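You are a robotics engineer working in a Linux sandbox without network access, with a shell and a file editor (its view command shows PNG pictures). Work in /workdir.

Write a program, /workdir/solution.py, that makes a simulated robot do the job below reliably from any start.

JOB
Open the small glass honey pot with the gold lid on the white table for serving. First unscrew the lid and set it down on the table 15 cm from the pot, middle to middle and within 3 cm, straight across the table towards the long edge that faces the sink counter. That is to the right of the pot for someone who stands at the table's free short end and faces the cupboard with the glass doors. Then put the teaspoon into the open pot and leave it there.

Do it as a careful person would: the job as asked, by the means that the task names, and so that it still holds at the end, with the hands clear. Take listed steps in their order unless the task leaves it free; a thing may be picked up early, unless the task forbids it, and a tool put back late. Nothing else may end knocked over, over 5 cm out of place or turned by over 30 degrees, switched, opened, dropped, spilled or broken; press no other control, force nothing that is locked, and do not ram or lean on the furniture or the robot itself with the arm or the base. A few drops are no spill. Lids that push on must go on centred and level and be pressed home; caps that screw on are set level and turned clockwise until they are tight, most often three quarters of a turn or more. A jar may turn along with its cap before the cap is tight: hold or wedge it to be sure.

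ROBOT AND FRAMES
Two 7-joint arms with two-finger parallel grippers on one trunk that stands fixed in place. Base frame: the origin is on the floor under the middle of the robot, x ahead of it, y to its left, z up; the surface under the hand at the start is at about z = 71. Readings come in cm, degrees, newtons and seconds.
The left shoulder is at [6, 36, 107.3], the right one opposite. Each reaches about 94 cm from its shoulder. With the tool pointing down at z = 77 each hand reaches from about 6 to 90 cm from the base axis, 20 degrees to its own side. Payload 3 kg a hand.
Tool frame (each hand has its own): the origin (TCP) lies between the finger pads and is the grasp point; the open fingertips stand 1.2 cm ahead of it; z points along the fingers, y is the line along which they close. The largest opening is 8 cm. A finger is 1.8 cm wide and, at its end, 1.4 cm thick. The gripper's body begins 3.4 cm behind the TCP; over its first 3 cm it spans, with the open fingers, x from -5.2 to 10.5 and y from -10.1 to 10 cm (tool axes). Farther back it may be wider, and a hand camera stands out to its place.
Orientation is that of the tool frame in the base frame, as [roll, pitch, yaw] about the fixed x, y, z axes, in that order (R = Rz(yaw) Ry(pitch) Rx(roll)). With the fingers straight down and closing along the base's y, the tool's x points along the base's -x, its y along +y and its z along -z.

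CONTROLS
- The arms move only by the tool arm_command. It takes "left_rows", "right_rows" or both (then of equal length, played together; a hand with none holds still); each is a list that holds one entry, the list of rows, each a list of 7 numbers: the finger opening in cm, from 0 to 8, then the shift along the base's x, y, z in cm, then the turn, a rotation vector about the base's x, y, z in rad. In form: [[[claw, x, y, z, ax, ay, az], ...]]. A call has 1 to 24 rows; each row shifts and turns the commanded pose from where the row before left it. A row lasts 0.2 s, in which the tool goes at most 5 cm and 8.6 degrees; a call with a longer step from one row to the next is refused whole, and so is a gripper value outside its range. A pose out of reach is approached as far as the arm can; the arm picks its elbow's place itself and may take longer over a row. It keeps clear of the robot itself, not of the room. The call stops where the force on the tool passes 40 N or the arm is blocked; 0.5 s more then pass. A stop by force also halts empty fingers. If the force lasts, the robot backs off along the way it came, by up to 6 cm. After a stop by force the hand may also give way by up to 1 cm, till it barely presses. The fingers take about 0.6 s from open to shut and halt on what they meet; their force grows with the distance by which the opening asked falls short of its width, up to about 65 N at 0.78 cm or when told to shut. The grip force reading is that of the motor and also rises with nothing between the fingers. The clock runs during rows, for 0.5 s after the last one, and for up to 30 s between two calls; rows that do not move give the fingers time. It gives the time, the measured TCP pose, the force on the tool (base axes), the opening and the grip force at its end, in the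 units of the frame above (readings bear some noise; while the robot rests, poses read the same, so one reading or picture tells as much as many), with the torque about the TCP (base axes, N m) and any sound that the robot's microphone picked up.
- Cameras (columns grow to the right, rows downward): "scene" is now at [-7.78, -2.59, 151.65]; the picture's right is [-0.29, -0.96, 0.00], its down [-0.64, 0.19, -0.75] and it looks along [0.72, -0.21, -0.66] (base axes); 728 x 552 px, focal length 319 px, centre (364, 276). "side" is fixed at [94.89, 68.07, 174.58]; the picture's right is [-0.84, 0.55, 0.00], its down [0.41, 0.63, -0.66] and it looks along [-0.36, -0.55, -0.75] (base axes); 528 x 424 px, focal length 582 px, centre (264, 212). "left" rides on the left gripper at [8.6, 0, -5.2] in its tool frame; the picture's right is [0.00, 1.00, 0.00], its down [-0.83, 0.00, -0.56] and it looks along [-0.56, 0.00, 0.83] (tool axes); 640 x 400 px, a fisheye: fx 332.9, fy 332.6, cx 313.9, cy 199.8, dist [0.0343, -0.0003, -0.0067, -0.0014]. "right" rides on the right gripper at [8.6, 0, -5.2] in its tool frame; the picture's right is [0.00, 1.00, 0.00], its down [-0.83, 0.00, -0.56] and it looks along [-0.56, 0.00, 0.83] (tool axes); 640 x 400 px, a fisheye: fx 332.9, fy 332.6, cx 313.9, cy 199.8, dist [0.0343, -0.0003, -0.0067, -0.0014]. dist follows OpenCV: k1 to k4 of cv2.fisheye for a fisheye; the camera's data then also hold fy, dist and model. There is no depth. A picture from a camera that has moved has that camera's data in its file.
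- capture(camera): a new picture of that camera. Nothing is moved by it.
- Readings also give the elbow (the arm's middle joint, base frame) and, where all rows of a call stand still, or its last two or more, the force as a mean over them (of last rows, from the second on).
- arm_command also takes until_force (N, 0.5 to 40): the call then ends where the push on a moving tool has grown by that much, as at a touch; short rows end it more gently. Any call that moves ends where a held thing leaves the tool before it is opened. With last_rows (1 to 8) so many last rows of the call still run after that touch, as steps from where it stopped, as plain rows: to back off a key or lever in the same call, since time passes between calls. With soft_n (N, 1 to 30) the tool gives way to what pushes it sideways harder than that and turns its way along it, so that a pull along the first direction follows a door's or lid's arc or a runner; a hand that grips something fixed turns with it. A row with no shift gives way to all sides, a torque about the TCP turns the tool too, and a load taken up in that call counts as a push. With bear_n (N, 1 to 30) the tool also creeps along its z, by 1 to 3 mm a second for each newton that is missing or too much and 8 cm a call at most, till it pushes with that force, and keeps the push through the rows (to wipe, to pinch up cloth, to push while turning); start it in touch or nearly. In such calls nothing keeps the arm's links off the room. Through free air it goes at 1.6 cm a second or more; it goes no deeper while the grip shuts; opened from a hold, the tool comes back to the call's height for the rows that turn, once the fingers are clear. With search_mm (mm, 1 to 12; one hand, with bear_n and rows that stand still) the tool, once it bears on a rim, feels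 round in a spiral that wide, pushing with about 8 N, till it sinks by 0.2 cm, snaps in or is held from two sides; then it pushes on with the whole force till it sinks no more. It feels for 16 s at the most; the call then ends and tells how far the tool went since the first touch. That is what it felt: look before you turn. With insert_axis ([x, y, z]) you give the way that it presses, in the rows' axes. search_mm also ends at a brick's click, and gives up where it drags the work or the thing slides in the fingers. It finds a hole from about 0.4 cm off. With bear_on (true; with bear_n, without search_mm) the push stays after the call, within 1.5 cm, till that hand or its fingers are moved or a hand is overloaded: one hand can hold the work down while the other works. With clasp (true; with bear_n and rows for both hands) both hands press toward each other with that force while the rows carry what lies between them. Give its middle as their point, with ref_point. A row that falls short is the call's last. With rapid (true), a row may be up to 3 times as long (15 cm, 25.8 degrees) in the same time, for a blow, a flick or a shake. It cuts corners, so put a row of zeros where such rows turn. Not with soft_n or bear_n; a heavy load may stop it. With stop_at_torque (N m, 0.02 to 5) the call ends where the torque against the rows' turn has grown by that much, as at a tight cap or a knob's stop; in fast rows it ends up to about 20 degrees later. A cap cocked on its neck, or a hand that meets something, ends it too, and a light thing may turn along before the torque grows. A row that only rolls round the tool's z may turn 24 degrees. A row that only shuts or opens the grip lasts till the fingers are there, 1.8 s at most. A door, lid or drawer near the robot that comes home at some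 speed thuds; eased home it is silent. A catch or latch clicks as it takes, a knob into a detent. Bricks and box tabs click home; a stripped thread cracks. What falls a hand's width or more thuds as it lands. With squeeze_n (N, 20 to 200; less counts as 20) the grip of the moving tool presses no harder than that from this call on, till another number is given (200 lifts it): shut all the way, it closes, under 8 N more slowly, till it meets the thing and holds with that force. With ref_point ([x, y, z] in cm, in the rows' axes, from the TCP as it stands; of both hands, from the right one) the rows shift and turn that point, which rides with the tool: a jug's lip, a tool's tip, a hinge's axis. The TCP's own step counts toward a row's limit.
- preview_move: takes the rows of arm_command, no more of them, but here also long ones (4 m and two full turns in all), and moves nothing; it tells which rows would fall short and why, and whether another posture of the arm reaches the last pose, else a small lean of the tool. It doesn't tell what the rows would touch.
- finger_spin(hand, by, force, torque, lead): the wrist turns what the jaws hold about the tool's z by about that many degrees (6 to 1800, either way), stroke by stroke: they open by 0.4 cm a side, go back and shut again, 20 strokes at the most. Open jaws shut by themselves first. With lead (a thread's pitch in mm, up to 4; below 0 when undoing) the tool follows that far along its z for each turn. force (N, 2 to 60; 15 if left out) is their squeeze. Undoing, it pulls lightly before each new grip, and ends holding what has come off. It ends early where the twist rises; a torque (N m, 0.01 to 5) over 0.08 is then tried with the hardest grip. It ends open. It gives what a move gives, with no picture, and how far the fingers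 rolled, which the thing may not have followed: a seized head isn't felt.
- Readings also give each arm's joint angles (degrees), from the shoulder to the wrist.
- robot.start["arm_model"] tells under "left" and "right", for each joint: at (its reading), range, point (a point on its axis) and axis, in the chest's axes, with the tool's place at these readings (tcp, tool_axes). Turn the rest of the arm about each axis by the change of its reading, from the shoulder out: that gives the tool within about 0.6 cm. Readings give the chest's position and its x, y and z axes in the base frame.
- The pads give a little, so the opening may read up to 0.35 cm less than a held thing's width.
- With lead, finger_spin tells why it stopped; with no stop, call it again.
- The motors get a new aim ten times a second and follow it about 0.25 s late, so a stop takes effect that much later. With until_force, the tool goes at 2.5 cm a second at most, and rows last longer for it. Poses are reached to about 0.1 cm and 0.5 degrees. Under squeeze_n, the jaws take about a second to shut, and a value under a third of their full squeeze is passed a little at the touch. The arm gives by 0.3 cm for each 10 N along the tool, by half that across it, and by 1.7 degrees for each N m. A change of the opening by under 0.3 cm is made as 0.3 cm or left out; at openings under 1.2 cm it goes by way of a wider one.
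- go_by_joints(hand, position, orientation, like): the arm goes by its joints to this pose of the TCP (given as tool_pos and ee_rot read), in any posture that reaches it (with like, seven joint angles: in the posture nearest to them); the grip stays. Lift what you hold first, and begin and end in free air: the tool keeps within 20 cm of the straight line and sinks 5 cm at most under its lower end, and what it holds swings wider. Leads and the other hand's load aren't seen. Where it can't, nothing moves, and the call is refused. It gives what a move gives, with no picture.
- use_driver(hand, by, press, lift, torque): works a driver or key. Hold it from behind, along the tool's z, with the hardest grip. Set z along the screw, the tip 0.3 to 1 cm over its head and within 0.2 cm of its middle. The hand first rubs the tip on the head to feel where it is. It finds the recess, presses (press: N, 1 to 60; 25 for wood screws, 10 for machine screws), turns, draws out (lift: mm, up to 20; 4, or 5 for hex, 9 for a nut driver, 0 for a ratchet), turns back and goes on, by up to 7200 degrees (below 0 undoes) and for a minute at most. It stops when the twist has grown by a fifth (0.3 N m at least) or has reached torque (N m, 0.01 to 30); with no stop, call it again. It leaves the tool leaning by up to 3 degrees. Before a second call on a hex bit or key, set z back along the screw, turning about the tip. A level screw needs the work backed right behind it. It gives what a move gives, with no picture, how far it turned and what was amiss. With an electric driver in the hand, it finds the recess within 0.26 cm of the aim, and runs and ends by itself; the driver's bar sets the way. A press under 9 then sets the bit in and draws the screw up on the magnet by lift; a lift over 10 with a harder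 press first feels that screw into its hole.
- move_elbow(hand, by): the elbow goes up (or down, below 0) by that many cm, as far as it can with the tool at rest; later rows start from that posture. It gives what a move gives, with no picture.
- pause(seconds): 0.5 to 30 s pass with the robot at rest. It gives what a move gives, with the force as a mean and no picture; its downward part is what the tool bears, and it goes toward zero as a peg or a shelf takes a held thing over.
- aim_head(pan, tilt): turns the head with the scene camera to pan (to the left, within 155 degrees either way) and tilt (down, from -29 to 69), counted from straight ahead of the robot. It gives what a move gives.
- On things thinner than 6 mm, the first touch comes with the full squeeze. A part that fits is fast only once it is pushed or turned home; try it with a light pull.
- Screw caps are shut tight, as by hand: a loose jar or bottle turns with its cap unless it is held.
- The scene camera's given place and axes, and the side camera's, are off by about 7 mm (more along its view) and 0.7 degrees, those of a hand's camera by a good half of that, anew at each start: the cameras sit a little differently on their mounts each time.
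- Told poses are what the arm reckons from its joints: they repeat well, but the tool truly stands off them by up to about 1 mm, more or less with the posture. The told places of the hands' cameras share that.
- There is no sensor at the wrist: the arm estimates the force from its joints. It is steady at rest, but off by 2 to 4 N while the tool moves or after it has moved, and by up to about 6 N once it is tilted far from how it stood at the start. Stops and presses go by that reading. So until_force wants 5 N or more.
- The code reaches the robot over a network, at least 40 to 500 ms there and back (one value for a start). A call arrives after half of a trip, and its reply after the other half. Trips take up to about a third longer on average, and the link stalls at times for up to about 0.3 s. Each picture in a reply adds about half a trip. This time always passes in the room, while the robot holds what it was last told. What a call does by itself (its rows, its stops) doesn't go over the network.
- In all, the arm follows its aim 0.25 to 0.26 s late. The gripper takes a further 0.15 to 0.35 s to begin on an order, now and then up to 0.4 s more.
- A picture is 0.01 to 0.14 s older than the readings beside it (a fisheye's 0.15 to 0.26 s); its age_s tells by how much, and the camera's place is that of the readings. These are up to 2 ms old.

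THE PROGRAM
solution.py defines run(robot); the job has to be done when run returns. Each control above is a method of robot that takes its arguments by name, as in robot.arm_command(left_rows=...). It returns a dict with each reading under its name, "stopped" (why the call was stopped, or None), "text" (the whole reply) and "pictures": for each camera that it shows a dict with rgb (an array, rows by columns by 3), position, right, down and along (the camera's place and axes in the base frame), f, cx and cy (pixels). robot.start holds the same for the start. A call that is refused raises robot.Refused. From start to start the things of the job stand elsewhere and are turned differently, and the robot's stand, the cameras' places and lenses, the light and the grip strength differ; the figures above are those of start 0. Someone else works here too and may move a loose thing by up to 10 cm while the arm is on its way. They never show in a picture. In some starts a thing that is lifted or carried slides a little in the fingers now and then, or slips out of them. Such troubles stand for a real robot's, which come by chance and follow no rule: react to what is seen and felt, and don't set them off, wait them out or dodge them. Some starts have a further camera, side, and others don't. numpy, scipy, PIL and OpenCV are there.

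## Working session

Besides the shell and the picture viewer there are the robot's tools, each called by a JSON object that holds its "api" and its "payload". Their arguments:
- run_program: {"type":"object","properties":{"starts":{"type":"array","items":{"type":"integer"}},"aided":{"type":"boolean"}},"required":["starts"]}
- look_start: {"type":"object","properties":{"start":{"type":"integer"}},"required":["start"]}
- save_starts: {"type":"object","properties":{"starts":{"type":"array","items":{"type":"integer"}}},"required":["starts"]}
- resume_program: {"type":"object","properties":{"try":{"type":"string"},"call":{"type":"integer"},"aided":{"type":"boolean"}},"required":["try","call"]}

Start 0 reads:
clock: 0.0
left_tool_pos: [48.1, 31.4, 102.0]
left_ee_rot: [-180.0, 0.0, -180.0]
left_contact_force: [0.0, 0.0, 0.0]
left_wrist_torque: [0.0, 0.0, 0.0]
left_gripper_width: 8.0
left_gripper_force: 0.0
left_joint angles: [3.0, -17.7, 3.2, 145.8, 1.3, 51.9, 5.3]
left_elbow: [4.19, 35.6, 139.89]
right_tool_pos: [63.63, -15.06, 111.68]
right_ee_rot: [-180.0, 0.0, 180.0]
right_contact_force: [0.0, 0.0, 0.0]
right_wrist_torque: [0.0, 0.0, 0.0]
right_gripper_width: 8.0
right_gripper_force: 0.1
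right_joint angles: [14.7, 9.9, 5.6, 99.1, -1.0, 71.1, 20.6]
right_elbow: [18.89, -31.8, 137.0]
chest position: [-0.03, -0.01, 107.3]
chest axes: [[1.0, 0.0002, 0.0], [-0.0002, 1.0, 0.0], [0.0, 0.0, 1.0]]
head pan, tilt: [-16.7, 41.6]
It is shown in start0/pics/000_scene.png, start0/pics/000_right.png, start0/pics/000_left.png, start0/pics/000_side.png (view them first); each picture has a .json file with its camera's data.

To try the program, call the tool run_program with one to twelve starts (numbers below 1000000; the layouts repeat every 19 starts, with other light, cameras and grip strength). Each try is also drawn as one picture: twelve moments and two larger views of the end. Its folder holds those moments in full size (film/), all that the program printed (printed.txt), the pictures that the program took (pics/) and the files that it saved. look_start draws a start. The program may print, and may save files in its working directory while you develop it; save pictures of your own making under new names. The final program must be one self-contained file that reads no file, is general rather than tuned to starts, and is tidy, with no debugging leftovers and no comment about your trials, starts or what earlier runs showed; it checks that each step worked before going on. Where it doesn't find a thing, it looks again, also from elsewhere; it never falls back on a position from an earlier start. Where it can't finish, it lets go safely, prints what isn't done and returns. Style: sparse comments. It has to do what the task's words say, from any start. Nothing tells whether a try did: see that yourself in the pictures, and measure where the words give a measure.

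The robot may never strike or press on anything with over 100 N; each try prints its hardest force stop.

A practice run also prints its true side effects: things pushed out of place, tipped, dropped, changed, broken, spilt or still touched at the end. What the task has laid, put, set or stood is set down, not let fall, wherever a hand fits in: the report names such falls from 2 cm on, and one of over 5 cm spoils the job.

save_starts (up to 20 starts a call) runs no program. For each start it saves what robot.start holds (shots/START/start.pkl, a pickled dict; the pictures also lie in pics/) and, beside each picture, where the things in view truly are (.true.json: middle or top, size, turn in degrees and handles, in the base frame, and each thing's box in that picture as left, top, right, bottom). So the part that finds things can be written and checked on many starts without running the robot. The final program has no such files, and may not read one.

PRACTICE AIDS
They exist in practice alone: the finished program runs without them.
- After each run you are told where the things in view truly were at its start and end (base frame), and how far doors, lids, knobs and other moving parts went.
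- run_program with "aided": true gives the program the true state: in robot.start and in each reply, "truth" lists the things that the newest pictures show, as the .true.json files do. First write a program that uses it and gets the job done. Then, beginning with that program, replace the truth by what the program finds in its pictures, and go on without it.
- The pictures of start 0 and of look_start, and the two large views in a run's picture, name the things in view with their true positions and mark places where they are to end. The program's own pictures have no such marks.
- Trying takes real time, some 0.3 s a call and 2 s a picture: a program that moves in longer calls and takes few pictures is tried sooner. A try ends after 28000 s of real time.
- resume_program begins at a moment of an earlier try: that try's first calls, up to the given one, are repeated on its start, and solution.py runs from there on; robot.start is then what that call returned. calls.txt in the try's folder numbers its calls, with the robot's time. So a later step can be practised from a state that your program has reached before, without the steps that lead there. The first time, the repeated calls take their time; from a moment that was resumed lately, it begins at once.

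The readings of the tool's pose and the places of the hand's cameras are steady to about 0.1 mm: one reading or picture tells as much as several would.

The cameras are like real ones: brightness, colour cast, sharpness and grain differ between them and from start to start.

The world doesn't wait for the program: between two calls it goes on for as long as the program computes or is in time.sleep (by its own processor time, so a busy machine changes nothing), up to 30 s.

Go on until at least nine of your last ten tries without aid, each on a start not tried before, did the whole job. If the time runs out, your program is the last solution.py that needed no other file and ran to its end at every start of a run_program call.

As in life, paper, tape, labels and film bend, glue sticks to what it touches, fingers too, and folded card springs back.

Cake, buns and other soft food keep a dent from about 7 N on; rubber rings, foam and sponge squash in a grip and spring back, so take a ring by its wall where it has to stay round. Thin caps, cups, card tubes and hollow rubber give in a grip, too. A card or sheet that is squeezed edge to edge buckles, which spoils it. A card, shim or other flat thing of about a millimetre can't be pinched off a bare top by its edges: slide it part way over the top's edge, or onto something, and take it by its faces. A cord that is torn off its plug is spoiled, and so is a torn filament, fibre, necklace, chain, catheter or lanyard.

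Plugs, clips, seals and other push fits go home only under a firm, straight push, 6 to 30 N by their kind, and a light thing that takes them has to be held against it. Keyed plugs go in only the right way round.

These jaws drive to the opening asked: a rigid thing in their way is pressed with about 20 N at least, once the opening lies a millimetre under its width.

```bash
cd /workdir; ls -laR . | head -60; cat start0/pics/*.json | head -100; nproc; python3 -c "import cv2, numpy, scipy; print(cv2.__version__, numpy.__version__, scipy.__version__)"
```

```text
.:
total 16
drwxr-xr-x  4 agent agent 4096 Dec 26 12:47 .
drwxr-xr-x 22 root  root  4096 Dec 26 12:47 ..
drwxr-xr-x  2 agent agent 4096 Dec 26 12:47 pics
drwxr-xr-x  3 agent agent 4096 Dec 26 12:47 start0

./pics:
total 8
drwxr-xr-x 2 agent agent 4096 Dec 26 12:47 .
drwxr-xr-x 4 agent agent 4096 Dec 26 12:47 ..

./start0:
total 12
drwxr-xr-x 3 agent agent 4096 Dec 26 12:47 .
drwxr-xr-x 4 agent agent 4096 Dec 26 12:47 ..
drwxr-xr-x 2 agent agent 4096 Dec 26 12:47 pics

./start0/pics:
total 1384
drwxr-xr-x 2 agent agent   4096 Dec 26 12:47 .
drwxr-xr-x 3 agent agent   4096 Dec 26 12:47 ..
-rw-r--r-- 1 agent agent    273 Jan  1  1970 000_left.json
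-rw-r--r-- 1 agent agent 352229 Jan  1  1970 000_left.png
-rw-r--r-- 1 agent agent    274 Jan  1  1970 000_right.json
-rw-r--r-- 1 agent agent 290582 Jan  1  1970 000_right.png
-rw-r--r-- 1 agent agent    197 Jan  1  1970 000_scene.json
-rw-r--r-- 1 agent agent 456544 Jan  1  1970 000_scene.png
-rw-r--r-- 1 agent agent    193 Jan  1  1970 000_side.json
-rw-r--r-- 1 agent agent 290366 Jan  1  1970 000_side.png
{"position": [39.56, 31.42, 107.21], "right": [-0.0008, 1.0, -0.0014], "down": [0.8272, 0.0014, 0.5618], "along": [0.5618, -0.0007, -0.8272], "f": 332.9, "cx": 313.9, "cy": 199.8, "fy": 332.6, "dist": [0.0343, -0.0003, -0.0067, -0.0014], "model": "fisheye", "age_s": 0.234}{"position": [55.03, -14.98, 116.72], "right": [-0.0011, 1.0, -0.0012], "down": [0.8274, 0.0016, 0.5616], "along": [0.5616, -0.0004, -0.8274], "f": 332.9, "cx": 313.9, "cy": 199.8, "fy": 332.6, "dist": [0.0343, -0.0003, -0.0067, -0.0014], "model": "fisheye", "age_s": 0.192}{"position": [-7.78, -2.59, 151.65], "right": [-0.2871, -0.9579, 0.0], "down": [-0.6359, 0.1906, -0.7479], "along": [0.7164, -0.2147, -0.6638], "f": 319.4, "cx": 364.0, "cy": 276.0, "age_s": 0.034}{"position": [94.89, 68.07, 174.58], "right": [-0.8352, 0.55, 0.0], "down": [0.4119, 0.6255, -0.6626], "along": [-0.3644, -0.5534, -0.749], "f": 582.5, "cx": 264.0, "cy": 212.0, "age_s": 0.082}2
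4.12.0 2.3.5 1.16.1
```

View /workdir/start0/pics/000_scene.png

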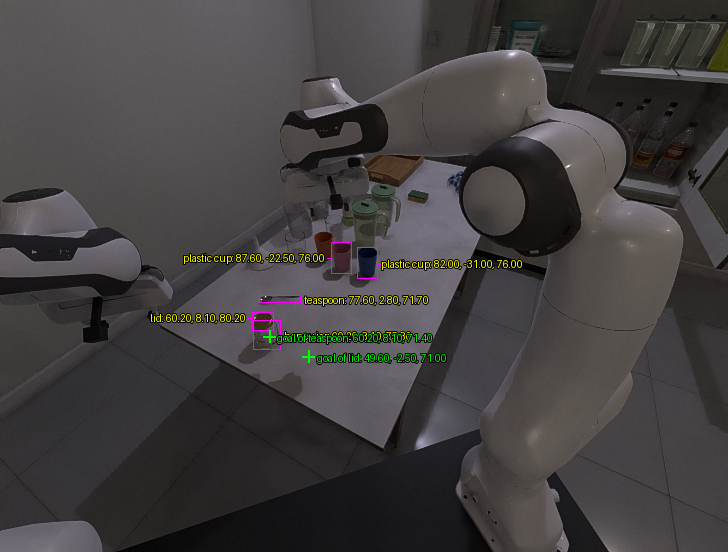

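View /workdir/start0/pics/000_right.png

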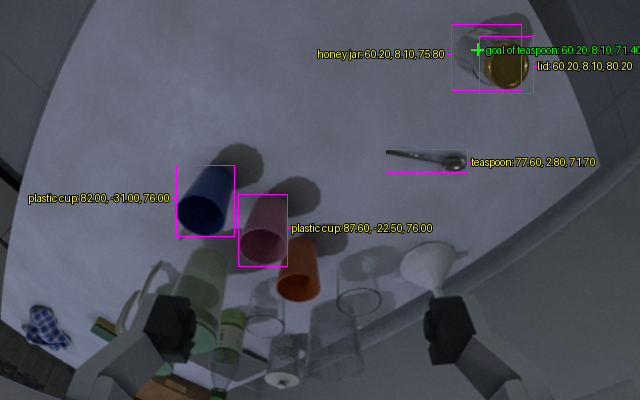

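View /workdir/start0/pics/000_left.png

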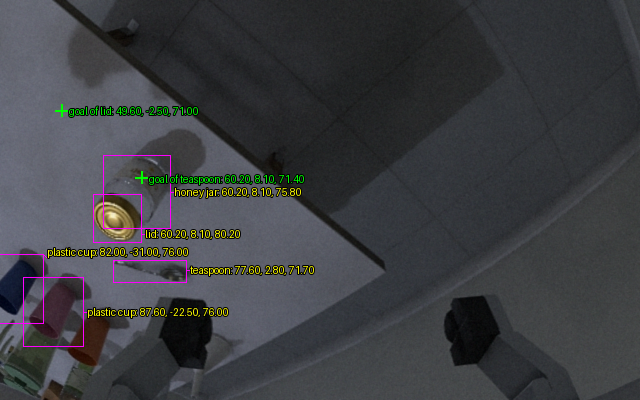

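View /workdir/start0/pics/000_side.png

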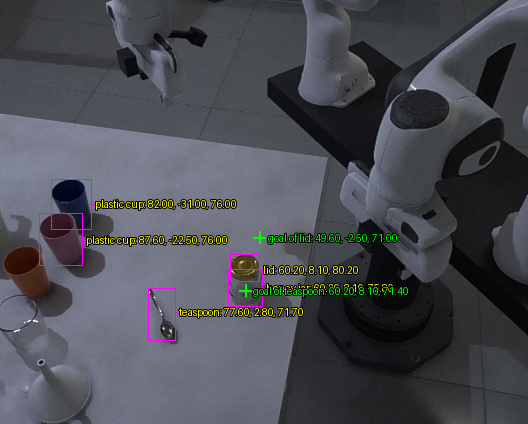

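{"api": "save_starts", "payload": {"starts": [0,1,2,3,4,5,6,7,8,9,10,11,12,13,14,15,16,17,18]}}

```text
shots/0: start.pkl, pics/000_scene.true.json, pics/000_right.true.json, pics/000_left.true.json, pics/000_side.true.json
shots/1: start.pkl, pics/000_scene.true.json, pics/000_right.true.json, pics/000_left.true.json, pics/000_side.true.json
shots/2: start.pkl, pics/000_scene.true.json, pics/000_right.true.json, pics/000_left.true.json, pics/000_side.true.json
shots/3: start.pkl, pics/000_scene.true.json, pics/000_right.true.json, pics/000_left.true.json, pics/000_side.true.json
shots/4: start.pkl, pics/000_scene.true.json, pics/000_right.true.json, pics/000_left.true.json, pics/000_side.true.json
shots/5: start.pkl, pics/000_scene.true.json, pics/000_right.true.json, pics/000_left.true.json, pics/000_side.true.json
shots/6: start.pkl, pics/000_scene.true.json, pics/000_right.true.json, pics/000_left.true.json, pics/000_side.true.json
shots/7: start.pkl, pics/000_scene.true.json, pics/000_right.true.json, pics/000_left.true.json, pics/000_side.true.json
shots/8: start.pkl, pics/000_scene.true.json, pics/000_right.true.json, pics/000_left.true.json, pics/000_side.true.json
shots/9: start.pkl, pics/000_scene.true.json, pics/000_right.true.json, pics/000_left.true.json, pics/000_side.true.json
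shots/10: start.pkl, pics/000_scene.true.json, pics/000_right.true.json, pics/000_left.true.json, pics/000_side.true.json
shots/11: start.pkl, pics/000_scene.true.json, pics/000_right.true.json, pics/000_left.true.json, pics/000_side.true.json
shots/12: start.pkl, pics/000_scene.true.json, pics/000_right.true.json, pics/000_left.true.json, pics/000_side.true.json
shots/13: start.pkl, pics/000_scene.true.json, pics/000_right.true.json, pics/000_left.true.json, pics/000_side.true.json
shots/14: start.pkl, pics/000_scene.true.json, pics/000_right.true.json, pics/000_left.true.json, pics/000_side.true.json
shots/15: start.pkl, pics/000_scene.true.json, pics/000_right.true.json, pics/000_left.true.json, pics/000_side.true.json
shots/16: start.pkl, pics/000_scene.true.json, pics/000_right.true.json, pics/000_left.true.json, pics/000_side.true.json
shots/17: start.pkl, pics/000_scene.true.json, pics/000_right.true.json, pics/000_left.true.json, pics/000_side.true.json
shots/18: start.pkl, pics/000_scene.true.json, pics/000_right.true.json, pics/000_left.true.json, pics/000_side.true.json
```

```bash
cd /workdir; ls shots/0 shots/0/pics; cat shots/0/pics/000_scene.true.json; echo; python3 -c "
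import pickle, numpy as np
s=pickle.load(open('shots/0/start.pkl','rb'))
for k,v in s.items():
    if k=='pictures':
        for c,p in v.items(): print(c,{a:(b.shape if hasattr(b,'shape') and b.ndim>1 else b) for a,b in p.items()})
    else: print(k,':',v)
"
```

```text
shots/0:
pics
start.pkl

shots/0/pics:
000_left.json
000_left.png
000_left.true.json
000_right.json
000_right.png
000_right.true.json
000_scene.json
000_scene.png
000_scene.true.json
000_side.json
000_side.png
000_side.true.json
{"time_s": 0.0, "things": [{"name": "honey jar", "centre": [60.2, 8.1, 75.8], "size": [7.0, 7.0, 9.6], "yaw": -135.0, "tilt": 0, "foot_top_z": [71.0, 80.6], "box": [253, 320, 280, 349]}, {"name": "lid", "centre": [60.2, 8.1, 80.2], "size": [6.0, 5.9, 1.4], "yaw": -135.0, "tilt": 0, "foot_top_z": [79.5, 80.9], "box": [252, 312, 273, 330]}, {"name": "work table", "top": [119.2, -39.2, 71.0], "size": [55.0, 170.0], "yaw": -135.0}, {"name": "teaspoon", "centre": [77.6, 2.8, 71.7], "size": [14.0, 2.9, 1.4], "yaw": 83.0, "tilt": 0, "foot_top_z": [71.0, 72.4], "handles": [[77.4, 0.9, 71.7]], "box": [259, 295, 300, 302]}, {"name": "honey jar", "top": [60.2, 8.1, 71.4], "size": [4.8, 4.8], "yaw": -135.0}, {"name": "plastic cup", "centre": [82.0, -31.0, 76.0], "size": [7.4, 7.2, 10.0], "yaw": -135.0, "tilt": 0, "foot_top_z": [71.0, 81.0], "box": [357, 247, 377, 278]}, {"name": "plastic cup", "centre": [87.6, -22.5, 76.0], "size": [7.4, 7.2, 10.0], "yaw": -95.0, "tilt": 0, "foot_top_z": [71.0, 81.0], "box": [331, 242, 351, 273]}]}
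stopped : None
text : clock: 0.0
left_tool_pos: [48.1, 31.4, 102.0]
left_ee_rot: [-180.0, 0.0, -180.0]
left_contact_force: [0.0, 0.0, 0.0]
left_wrist_torque: [0.0, 0.0, 0.0]
left_gripper_width: 8.0
left_gripper_force: 0.0
left_joint angles: [3.0, -17.7, 3.2, 145.8, 1.3, 51.9, 5.3]
left_elbow: [4.19, 35.6, 139.89]
right_tool_pos: [63.63, -15.06, 111.68]
right_ee_rot: [-180.0, 0.0, 180.0]
right_contact_force: [0.0, 0.0, 0.0]
right_wrist_torque: [0.0, 0.0, 0.0]
right_gripper_width: 8.0
right_gripper_force: 0.1
right_joint angles: [14.7, 9.9, 5.6, 99.1, -1.0, 71.1, 20.6]
right_elbow: [18.89, -31.8, 137.0]
chest position: [-0.03, -0.01, 107.3]
chest axes: [[1.0, 0.0002, 0.0], [-0.0002, 1.0, 0.0], [0.0, 0.0, 1.0]]
head pan, tilt: [-16.7, 41.6]
clock : 0.0
left_tool_pos : [48.1, 31.4, 102.0]
left_ee_rot : [-180.0, 0.0, -180.0]
left_contact_force : [0.0, 0.0, 0.0]
left_wrist_torque : [0.0, 0.0, 0.0]
left_gripper_width : 8.0
left_gripper_force : 0.0
left_joint angles : [3.0, -17.7, 3.2, 145.8, 1.3, 51.9, 5.3]
left_elbow : [4.19, 35.6, 139.89]
right_tool_pos : [63.63, -15.06, 111.68]
right_ee_rot : [-180.0, 0.0, 180.0]
right_contact_force : [0.0, 0.0, 0.0]
right_wrist_torque : [0.0, 0.0, 0.0]
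right_gripper_width : 8.0
right_gripper_force : 0.1
right_joint angles : [14.7, 9.9, 5.6, 99.1, -1.0, 71.1, 20.6]
right_elbow : [18.89, -31.8, 137.0]
chest position : [-0.03, -0.01, 107.3]
chest axes : [[1.0, 0.0002, 0.0], [-0.0002, 1.0, 0.0], [0.0, 0.0, 1.0]]
head pan, tilt : [-16.7, 41.6]
scene {'position': array([ -7.78,  -2.59, 151.65]), 'right': array([-0.2871, -0.9579,  0.    ]), 'down': array([-0.6359,  0.1906, -0.7479]), 'along': array([ 0.7164, -0.2147, -0.6638]), 'f': 319.4, 'cx': 364.0, 'cy': 276.0, 'age_s': 0.034, 'rgb': (552, 728, 3)}
right {'position': array([ 55.03, -14.98, 116.72]), 'right': array([-0.0011,  1.    , -0.0012]), 'down': array([0.8274, 0.0016, 0.5616]), 'along': array([ 5.616e-01, -4.000e-04, -8.274e-01]), 'f': 332.9, 'cx': 313.9, 'cy': 199.8, 'fy': 332.6, 'dist': array([ 0.0343, -0.0003, -0.0067, -0.0014]), 'model': 'fisheye', 'age_s': 0.192, 'rgb': (400, 640, 3)}
left {'position': array([ 39.56,  31.42, 107.21]), 'right': array([-8.0e-04,  1.0e+00, -1.4e-03]), 'down': array([0.8272, 0.0014, 0.5618]), 'along': array([ 5.618e-01, -7.000e-04, -8.272e-01]), 'f': 332.9, 'cx': 313.9, 'cy': 199.8, 'fy': 332.6, 'dist': array([ 0.0343, -0.0003, -0.0067, -0.0014]), 'model': 'fisheye', 'age_s': 0.234, 'rgb': (400, 640, 3)}
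side {'position': array([ 94.89,  68.07, 174.58]), 'right': array([-0.8352,  0.55  ,  0.    ]), 'down': array([ 0.4119,  0.6255, -0.6626]), 'along': array([-0.3644, -0.5534, -0.749 ]), 'f': 582.5, 'cx': 264.0, 'cy': 212.0, 'age_s': 0.082, 'rgb': (424, 528, 3)}
arm_model : {'left': {'at': [2.95, -17.69, 3.23, 145.78, 1.26, 51.9, 5.29], 'range': [[-164.0, 164.0], [-99.0, 99.0], [-164.0, 164.0], [6.0, 174.0], [-164.0, 164.0], [-33.0, 179.0], [-209.0, 119.0]], 'point': [[6.0, 36.0, 0.0], [6.0, 36.0, 0.0], [-3.59, 36.49, 30.11], [4.23, 35.63, 32.61], [39.36, 32.21, 15.4], [39.36, 32.21, 15.4], [48.12, 31.4, 4.69]], 'axis': [[0.0, 0.0, -1.0], [0.0515, 0.9987, 0.0], [0.3034, -0.0156, -0.9527], [0.1051, 0.9943, 0.0171], [-0.7834, 0.0722, 0.6173], [0.0916, 0.9958, -0.0002], [0.0003, 0.0002, 1.0]], 'slides': [False, False, False, False, False, False, False], 'tcp': [48.12, 31.4, -5.31], 'tool_axes': [[-1.0, -0.0006, 0.0003], [-0.0006, 1.0, -0.0002], [-0.0003, -0.0002, -1.0]]}, 'right': {'at': [14.74, 9.89, 5.65, 99.1, -1.01, 71.09, 20.6], 'range': [[-164.0, 164.0], [-99.0, 99.0], [-164.0, 164.0], [6.0, 174.0], [-164.0, 164.0], [-33.0, 179.0], [-209.0, 119.0]], 'point': [[6.0, -36.0, 0.0], [6.0, -36.0, 0.0], [11.25, -34.62, 31.13], [18.86, -31.78, 29.72], [55.41, -18.17, 25.06], [55.41, -18.17, 25.06], [63.64, -15.07, 14.36]], 'axis': [[0.0, 0.0, 1.0], [-0.2544, 0.9671, 0.0], [0.1661, 0.0437, 0.9852], [-0.347, 0.9377, 0.0169], [0.8852, 0.3334, -0.3245], [-0.3524, 0.9358, 0.0002], [-0.0005, 0.0, -1.0]], 'slides': [False, False, False, False, False, False, False], 'tcp': [63.63, -15.07, 4.36], 'tool_axes': [[-1.0, -0.0005, 0.0005], [-0.0005, 1.0, 0.0], [-0.0005, 0.0, -1.0]]}}
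```

```bash
cd /workdir; cat > tools_truth.py <<'E'
import json, pickle, glob, numpy as np
def truth(s):
    T={}
    for f in sorted(glob.glob(f'shots/{s}/pics/*.true.json')):
        for t in json.load(open(f))['things']:
            k=t['name']+('_top' if 'top' in t else '')
            if k=='plastic cup': k+=str(t['centre'][:2])
            T.setdefault(k,t)
    return T
if __name__=='__main__':
  for s in range(19):
    T=truth(s); st=pickle.load(open(f'shots/{s}/start.pkl','rb'))
    print(s, list(st['pictures']), 'L',st['left_tool_pos'],st['left_ee_rot'],'R',st['right_tool_pos'],st['right_ee_rot'], st['head pan, tilt'], st['chest position'])
    for k,t in T.items():
        print('    ',k,t.get('centre',t.get('top')),t['size'],t['yaw'],t.get('handles',''))
E
python3 tools_truth.py
```

```text
0 ['scene', 'right', 'left', 'side'] L [48.1, 31.4, 102.0] [-180.0, 0.0, -180.0] R [63.63, -15.06, 111.68] [-180.0, 0.0, 180.0] [-16.7, 41.6] [-0.03, -0.01, 107.3]
     honey jar [60.2, 8.1, 75.8] [7.0, 7.0, 9.6] -135.0 
     lid [60.2, 8.1, 80.2] [6.0, 5.9, 1.4] -135.0 
     work table_top [119.2, -39.2, 71.0] [55.0, 170.0] -135.0 
     teaspoon [77.6, 2.8, 71.7] [14.0, 2.9, 1.4] 83.0 [[77.4, 0.9, 71.7]]
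     honey jar_top [60.2, 8.1, 71.4] [4.8, 4.8] -135.0 
     plastic cup[82.0, -31.0] [82.0, -31.0, 76.0] [7.4, 7.2, 10.0] -135.0 
     plastic cup[87.6, -22.5] [87.6, -22.5, 76.0] [7.4, 7.2, 10.0] -95.0 
1 ['scene', 'right', 'left', 'side'] L [50.84, 24.61, 101.96] [-180.0, 0.0, 180.0] R [55.92, -23.11, 111.81] [-180.0, -0.1, -180.0] [-13.9, 48.5] [0.01, -0.01, 107.3]
     honey jar [69.0, 0.4, 75.8] [7.0, 7.0, 9.6] -135.0 
     lid [69.0, 0.4, 80.2] [6.0, 5.9, 1.4] -135.0 
     work table_top [126.2, -46.3, 71.0] [55.0, 170.0] -135.0 
     teaspoon [83.4, 13.3, 71.7] [14.0, 2.9, 1.4] 81.0 [[83.1, 11.4, 71.7]]
     honey jar_top [69.0, 0.4, 71.4] [4.8, 4.8] -135.0 
2 ['scene', 'right', 'left', 'side'] L [57.76, 28.03, 110.29] [180.0, 0.0, 180.0] R [59.06, -18.61, 105.05] [180.0, 0.0, -180.0] [2.0, 47.8] [0.0, 0.01, 107.3]
     honey jar [52.7, 4.0, 75.8] [7.0, 7.0, 9.6] -135.0 
     lid [52.7, 4.0, 80.2] [6.0, 5.9, 1.4] -135.0 
     work table_top [119.2, -46.3, 71.0] [55.0, 170.0] -135.0 
     teaspoon [82.0, -3.7, 71.7] [14.0, 2.9, 1.4] -124.0 [[83.0, -2.1, 71.7]]
     plastic cup[80.6, -36.8] [80.6, -36.8, 76.0] [7.4, 7.2, 10.0] -135.0 
     plastic cup[86.3, -28.3] [86.3, -28.3, 76.0] [7.4, 7.2, 10.0] -95.0 
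3 ['scene', 'right', 'left', 'side'] L [59.47, 30.53, 111.18] [179.9, 0.0, -179.9] R [52.73, -8.74, 104.11] [-180.0, 0.0, -179.9] [11.5, 40.1] [0.01, 0.01, 107.3]
     honey jar [81.2, 11.8, 75.8] [7.0, 7.0, 9.6] -135.0 
     lid [81.2, 11.8, 80.2] [6.0, 5.9, 1.4] -135.0 
     work table_top [122.7, -42.8, 71.0] [55.0, 170.0] -135.0 
     teaspoon [91.0, 26.8, 71.7] [14.0, 2.9, 1.4] -47.0 [[89.7, 28.2, 71.7]]
     honey jar_top [81.2, 11.8, 71.4] [4.8, 4.8] -135.0 
4 ['scene', 'right', 'left', 'side'] L [50.31, 12.27, 108.01] [180.0, 0.0, 180.0] R [51.77, -22.54, 104.4] [-180.0, 0.0, 179.9] [-16.2, 50.8] [-0.01, 0.01, 107.31]
     honey jar [70.6, -9.4, 75.8] [7.0, 7.0, 9.6] -135.0 
     lid [70.6, -9.4, 80.2] [6.0, 5.9, 1.4] -135.0 
     teaspoon [69.1, 10.1, 71.7] [14.0, 2.9, 1.4] 106.0 [[69.6, 8.2, 71.7]]
     honey jar_top [70.6, -9.4, 71.4] [4.8, 4.8] -135.0 
5 ['scene', 'right', 'left', 'side'] L [53.92, 24.95, 110.36] [180.0, -0.1, -179.9] R [53.86, -18.95, 106.76] [-180.0, 0.0, -179.9] [-7.7, 45.4] [-0.02, -0.0, 107.31]
     honey jar [85.8, 0.1, 75.8] [7.0, 7.0, 9.6] -135.0 
     lid [85.8, 0.1, 80.2] [6.0, 5.9, 1.4] -135.0 
     work table_top [119.2, -39.2, 71.0] [55.0, 170.0] -135.0 
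     teaspoon [56.3, 9.2, 71.7] [14.0, 2.9, 1.4] 48.0 [[55.0, 7.8, 71.7]]
     honey jar_top [85.8, 0.1, 71.4] [4.8, 4.8] -135.0 
6 ['scene', 'right', 'left', 'side'] L [57.25, 29.34, 108.61] [180.0, 0.0, 179.9] R [58.33, -15.6, 106.69] [180.0, 0.0, 180.0] [22.2, 40.0] [-0.0, -0.01, 107.3]
     honey jar [73.7, 18.3, 75.8] [7.0, 7.0, 9.6] -135.0 
     lid [73.7, 18.3, 80.2] [6.0, 5.9, 1.4] -135.0 
     teaspoon [73.4, -5.1, 71.7] [14.0, 2.9, 1.4] -26.0 [[71.6, -4.2, 71.7]]
     honey jar_top [73.7, 18.3, 71.4] [4.8, 4.8] -135.0 
7 ['scene', 'right', 'left', 'side'] L [48.18, 5.47, 102.33] [179.9, 0.0, 179.8] R [44.75, -30.96, 110.58] [180.0, 0.0, 180.0] [8.7, 52.3] [0.03, 0.01, 107.3]
     honey jar [73.1, -15.7, 75.8] [7.0, 7.0, 9.6] -135.0 
     lid [73.1, -15.7, 80.2] [6.0, 5.9, 1.4] -135.0 
     work table_top [119.2, -46.3, 71.0] [55.0, 170.0] -135.0 
     teaspoon [75.7, 9.6, 71.7] [14.0, 2.9, 1.4] -128.0 [[76.9, 11.1, 71.7]]
     honey jar_top [73.1, -15.7, 71.4] [4.8, 4.8] -135.0 
8 ['scene', 'right', 'left', 'side'] L [63.82, 27.16, 104.2] [-180.0, 0.0, -180.0] R [50.56, -18.88, 105.13] [-180.0, 0.0, 180.0] [-12.9, 50.7] [0.0, 0.0, 107.3]
     honey jar [78.7, -2.3, 75.8] [7.0, 7.0, 9.6] -135.0 
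     lid [78.7, -2.3, 80.2] [6.0, 5.9, 1.4] -135.0 
     work table_top [122.7, -42.8, 71.0] [55.0, 170.0] -135.0 
     teaspoon [79.0, 24.8, 71.7] [14.0, 2.9, 1.4] -16.0 [[77.1, 25.3, 71.7]]
     honey jar_top [78.7, -2.3, 71.4] [4.8, 4.8] -135.0 
9 ['scene', 'right', 'left', 'side'] L [57.41, 17.78, 104.36] [180.0, 0.0, -180.0] R [52.25, -26.75, 111.17] [-180.0, 0.0, -179.9] [-6.9, 51.8] [-0.0, 0.0, 107.3]
     honey jar [74.3, -11.8, 75.8] [7.0, 7.0, 9.6] -135.0 
     lid [74.3, -11.8, 80.2] [6.0, 5.9, 1.4] -135.0 
     work table_top [122.7, -49.8, 71.0] [55.0, 170.0] -135.0 
     teaspoon [82.5, 11.4, 71.7] [14.0, 2.9, 1.4] -28.0 [[80.8, 12.3, 71.7]]
     honey jar_top [74.3, -11.8, 71.4] [4.8, 4.8] -135.0 
10 ['scene', 'right', 'left', 'side'] L [56.36, 21.58, 104.92] [180.0, 0.0, -179.9] R [58.06, -28.83, 112.18] [180.0, 0.0, -179.9] [-11.6, 47.7] [-0.01, 0.0, 107.31]
     honey jar [85.5, 5.7, 75.8] [7.0, 7.0, 9.6] -135.0 
     lid [85.5, 5.7, 80.2] [6.0, 5.9, 1.4] -135.0 
     work table_top [126.2, -46.3, 71.0] [55.0, 170.0] -135.0 
     teaspoon [89.4, -6.3, 71.7] [14.0, 2.9, 1.4] 172.0 [[91.3, -6.6, 71.7]]
     honey jar_top [85.5, 5.7, 71.4] [4.8, 4.8] -135.0 
11 ['scene', 'right', 'left', 'side'] L [53.47, 22.88, 106.33] [180.0, 0.1, -179.8] R [50.35, -19.26, 110.33] [180.0, 0.0, 180.0] [14.5, 48.6] [0.02, -0.0, 107.29]
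     honey jar [74.8, -5.4, 75.8] [7.0, 7.0, 9.6] -135.0 
     lid [74.8, -5.4, 80.2] [6.0, 5.9, 1.4] -135.0 
     work table_top [126.2, -39.2, 71.0] [55.0, 170.0] -135.0 
     teaspoon [82.6, 31.0, 71.7] [14.0, 2.9, 1.4] 70.0 [[81.9, 29.2, 71.7]]
     honey jar_top [74.8, -5.4, 71.4] [4.8, 4.8] -135.0 
12 ['scene', 'right', 'left', 'side'] L [46.44, 45.17, 103.08] [-180.0, 0.0, 179.9] R [53.43, -3.73, 108.53] [180.0, 0.0, -180.0] [17.2, 50.1] [0.01, 0.0, 107.29]
     honey jar [74.9, 24.1, 75.8] [7.0, 7.0, 9.6] -135.0 
     lid [74.9, 24.1, 80.2] [6.0, 5.9, 1.4] -135.0 
     work table_top [122.7, -42.8, 71.0] [55.0, 170.0] -135.0 
     teaspoon [87.7, 18.8, 71.7] [14.0, 2.9, 1.4] -58.0 [[86.6, 20.5, 71.7]]
     honey jar_top [74.9, 24.1, 71.4] [4.8, 4.8] -135.0 
13 ['scene', 'right', 'left', 'side'] L [59.34, 31.36, 109.04] [-180.0, 0.0, 179.9] R [56.17, -13.85, 104.98] [180.0, 0.0, 180.0] [-6.2, 55.6] [0.01, 0.02, 107.31]
     honey jar [75.0, 7.6, 75.8] [7.0, 7.0, 9.6] -135.0 
     lid [75.0, 7.6, 80.2] [6.0, 5.9, 1.4] -135.0 
     work table_top [122.7, -42.8, 71.0] [55.0, 170.0] -135.0 
     teaspoon [85.7, 26.0, 71.7] [14.0, 2.9, 1.4] -108.0 [[86.3, 27.9, 71.7]]
     honey jar_top [75.0, 7.6, 71.4] [4.8, 4.8] -135.0 
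     plastic cup[81.5, -30.5] [81.5, -30.5, 76.0] [7.4, 7.2, 10.0] -135.0 
     plastic cup[87.1, -22.0] [87.1, -22.0, 76.0] [7.4, 7.2, 10.0] -95.0 
14 ['scene', 'right', 'left', 'side'] L [58.53, 22.27, 108.5] [180.0, 0.0, -179.9] R [50.86, -25.58, 104.42] [180.0, 0.0, -180.0] [18.3, 49.3] [-0.0, -0.0, 107.29]
     honey jar [72.1, -3.7, 75.8] [7.0, 7.0, 9.6] -135.0 
     lid [72.1, -3.7, 80.2] [6.0, 5.9, 1.4] -135.0 
     teaspoon [82.7, 1.6, 71.7] [14.0, 2.9, 1.4] 125.0 [[83.8, 0.0, 71.7]]
     honey jar_top [72.1, -3.7, 71.4] [4.8, 4.8] -135.0 
15 ['scene', 'right', 'left', 'side'] L [60.12, 19.37, 105.48] [-179.9, -0.1, -179.8] R [61.52, -30.41, 104.59] [180.0, 0.0, 180.0] [-1.8, 50.1] [-0.01, -0.01, 107.32]
     honey jar [70.6, -0.2, 75.8] [7.0, 7.0, 9.6] -135.0 
     lid [70.6, -0.2, 80.2] [6.0, 5.9, 1.4] -135.0 
     work table_top [126.2, -46.3, 71.0] [55.0, 170.0] -135.0 
     teaspoon [92.4, -17.3, 71.7] [14.0, 2.9, 1.4] 19.0 [[90.6, -17.9, 71.7]]
     honey jar_top [70.6, -0.2, 71.4] [4.8, 4.8] -135.0 
16 ['scene', 'right', 'left', 'side'] L [51.76, 33.01, 105.98] [180.0, 0.0, -179.9] R [61.33, -10.85, 109.87] [-180.0, 0.0, -180.0] [5.0, 42.8] [-0.01, 0.0, 107.29]
     honey jar [90.4, 16.4, 75.8] [7.0, 7.0, 9.6] -135.0 
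     lid [90.4, 16.4, 80.2] [6.0, 5.9, 1.4] -135.0 
     work table_top [122.7, -42.8, 71.0] [55.0, 170.0] -135.0 
     teaspoon [70.4, 11.4, 71.7] [14.0, 2.9, 1.4] 76.0 [[69.9, 9.5, 71.7]]
     honey jar_top [90.4, 16.4, 71.4] [4.8, 4.8] -135.0 
17 ['scene', 'right', 'left', 'side'] L [46.29, 22.86, 106.89] [-180.0, 0.0, 180.0] R [57.77, -19.45, 106.16] [-180.0, 0.0, -180.0] [-28.6, 65.1] [0.01, 0.0, 107.29]
     honey jar [64.9, 1.7, 75.8] [7.0, 7.0, 9.6] -90.0 
     lid [64.9, 1.7, 80.2] [6.0, 5.9, 1.4] -90.0 
     teaspoon [76.7, 4.1, 71.7] [14.0, 2.9, 1.4] 77.0 [[76.3, 2.2, 71.7]]
     honey jar_top [64.9, 1.7, 71.4] [4.8, 4.8] -90.0 
18 ['scene', 'right', 'left', 'side'] L [49.75, 17.58, 109.22] [180.0, 0.0, 180.0] R [48.3, -24.96, 112.29] [180.0, 0.0, -180.0] [-2.4, 57.1] [-0.0, 0.0, 107.31]
     honey jar [62.1, -1.4, 75.8] [7.0, 7.0, 9.6] -90.0 
     lid [62.1, -1.4, 80.2] [6.0, 5.9, 1.4] -90.0 
     work table_top [127.0, -13.5, 71.0] [55.0, 170.0] -90.0 
     teaspoon [57.4, 12.7, 71.7] [14.0, 2.9, 1.4] -12.0 [[55.5, 13.1, 71.7]]
     honey jar_top [62.1, -1.4, 71.4] [4.8, 4.8] -90.0 
```

```bash
cd /workdir; mkdir -p view; python3 -c "
import pickle, numpy as np, cv2
for cam in ['scene','right','left']:
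  for part in range(2):
    ims=[]
    for s in range(part*10,min(19,part*10+10)):
        st=pickle.load(open(f'shots/{s}/start.pkl','rb'))
        im=st['pictures'][cam]['rgb'][...,::-1].copy()
        im=cv2.resize(im,(640,int(im.shape[0]*640/im.shape[1])))
        cv2.putText(im,str(s),(10,30),0,1,(0,255,0),2)
        ims.append(im)
    while len(ims)%3: ims.append(np.zeros_like(ims[0]))
    cv2.imwrite(f'view/{cam}{part}.png',np.vstack([np.hstack(ims[i:i+3]) for i in range(0,len(ims),3)]))
"
```

```text
(no output)
```

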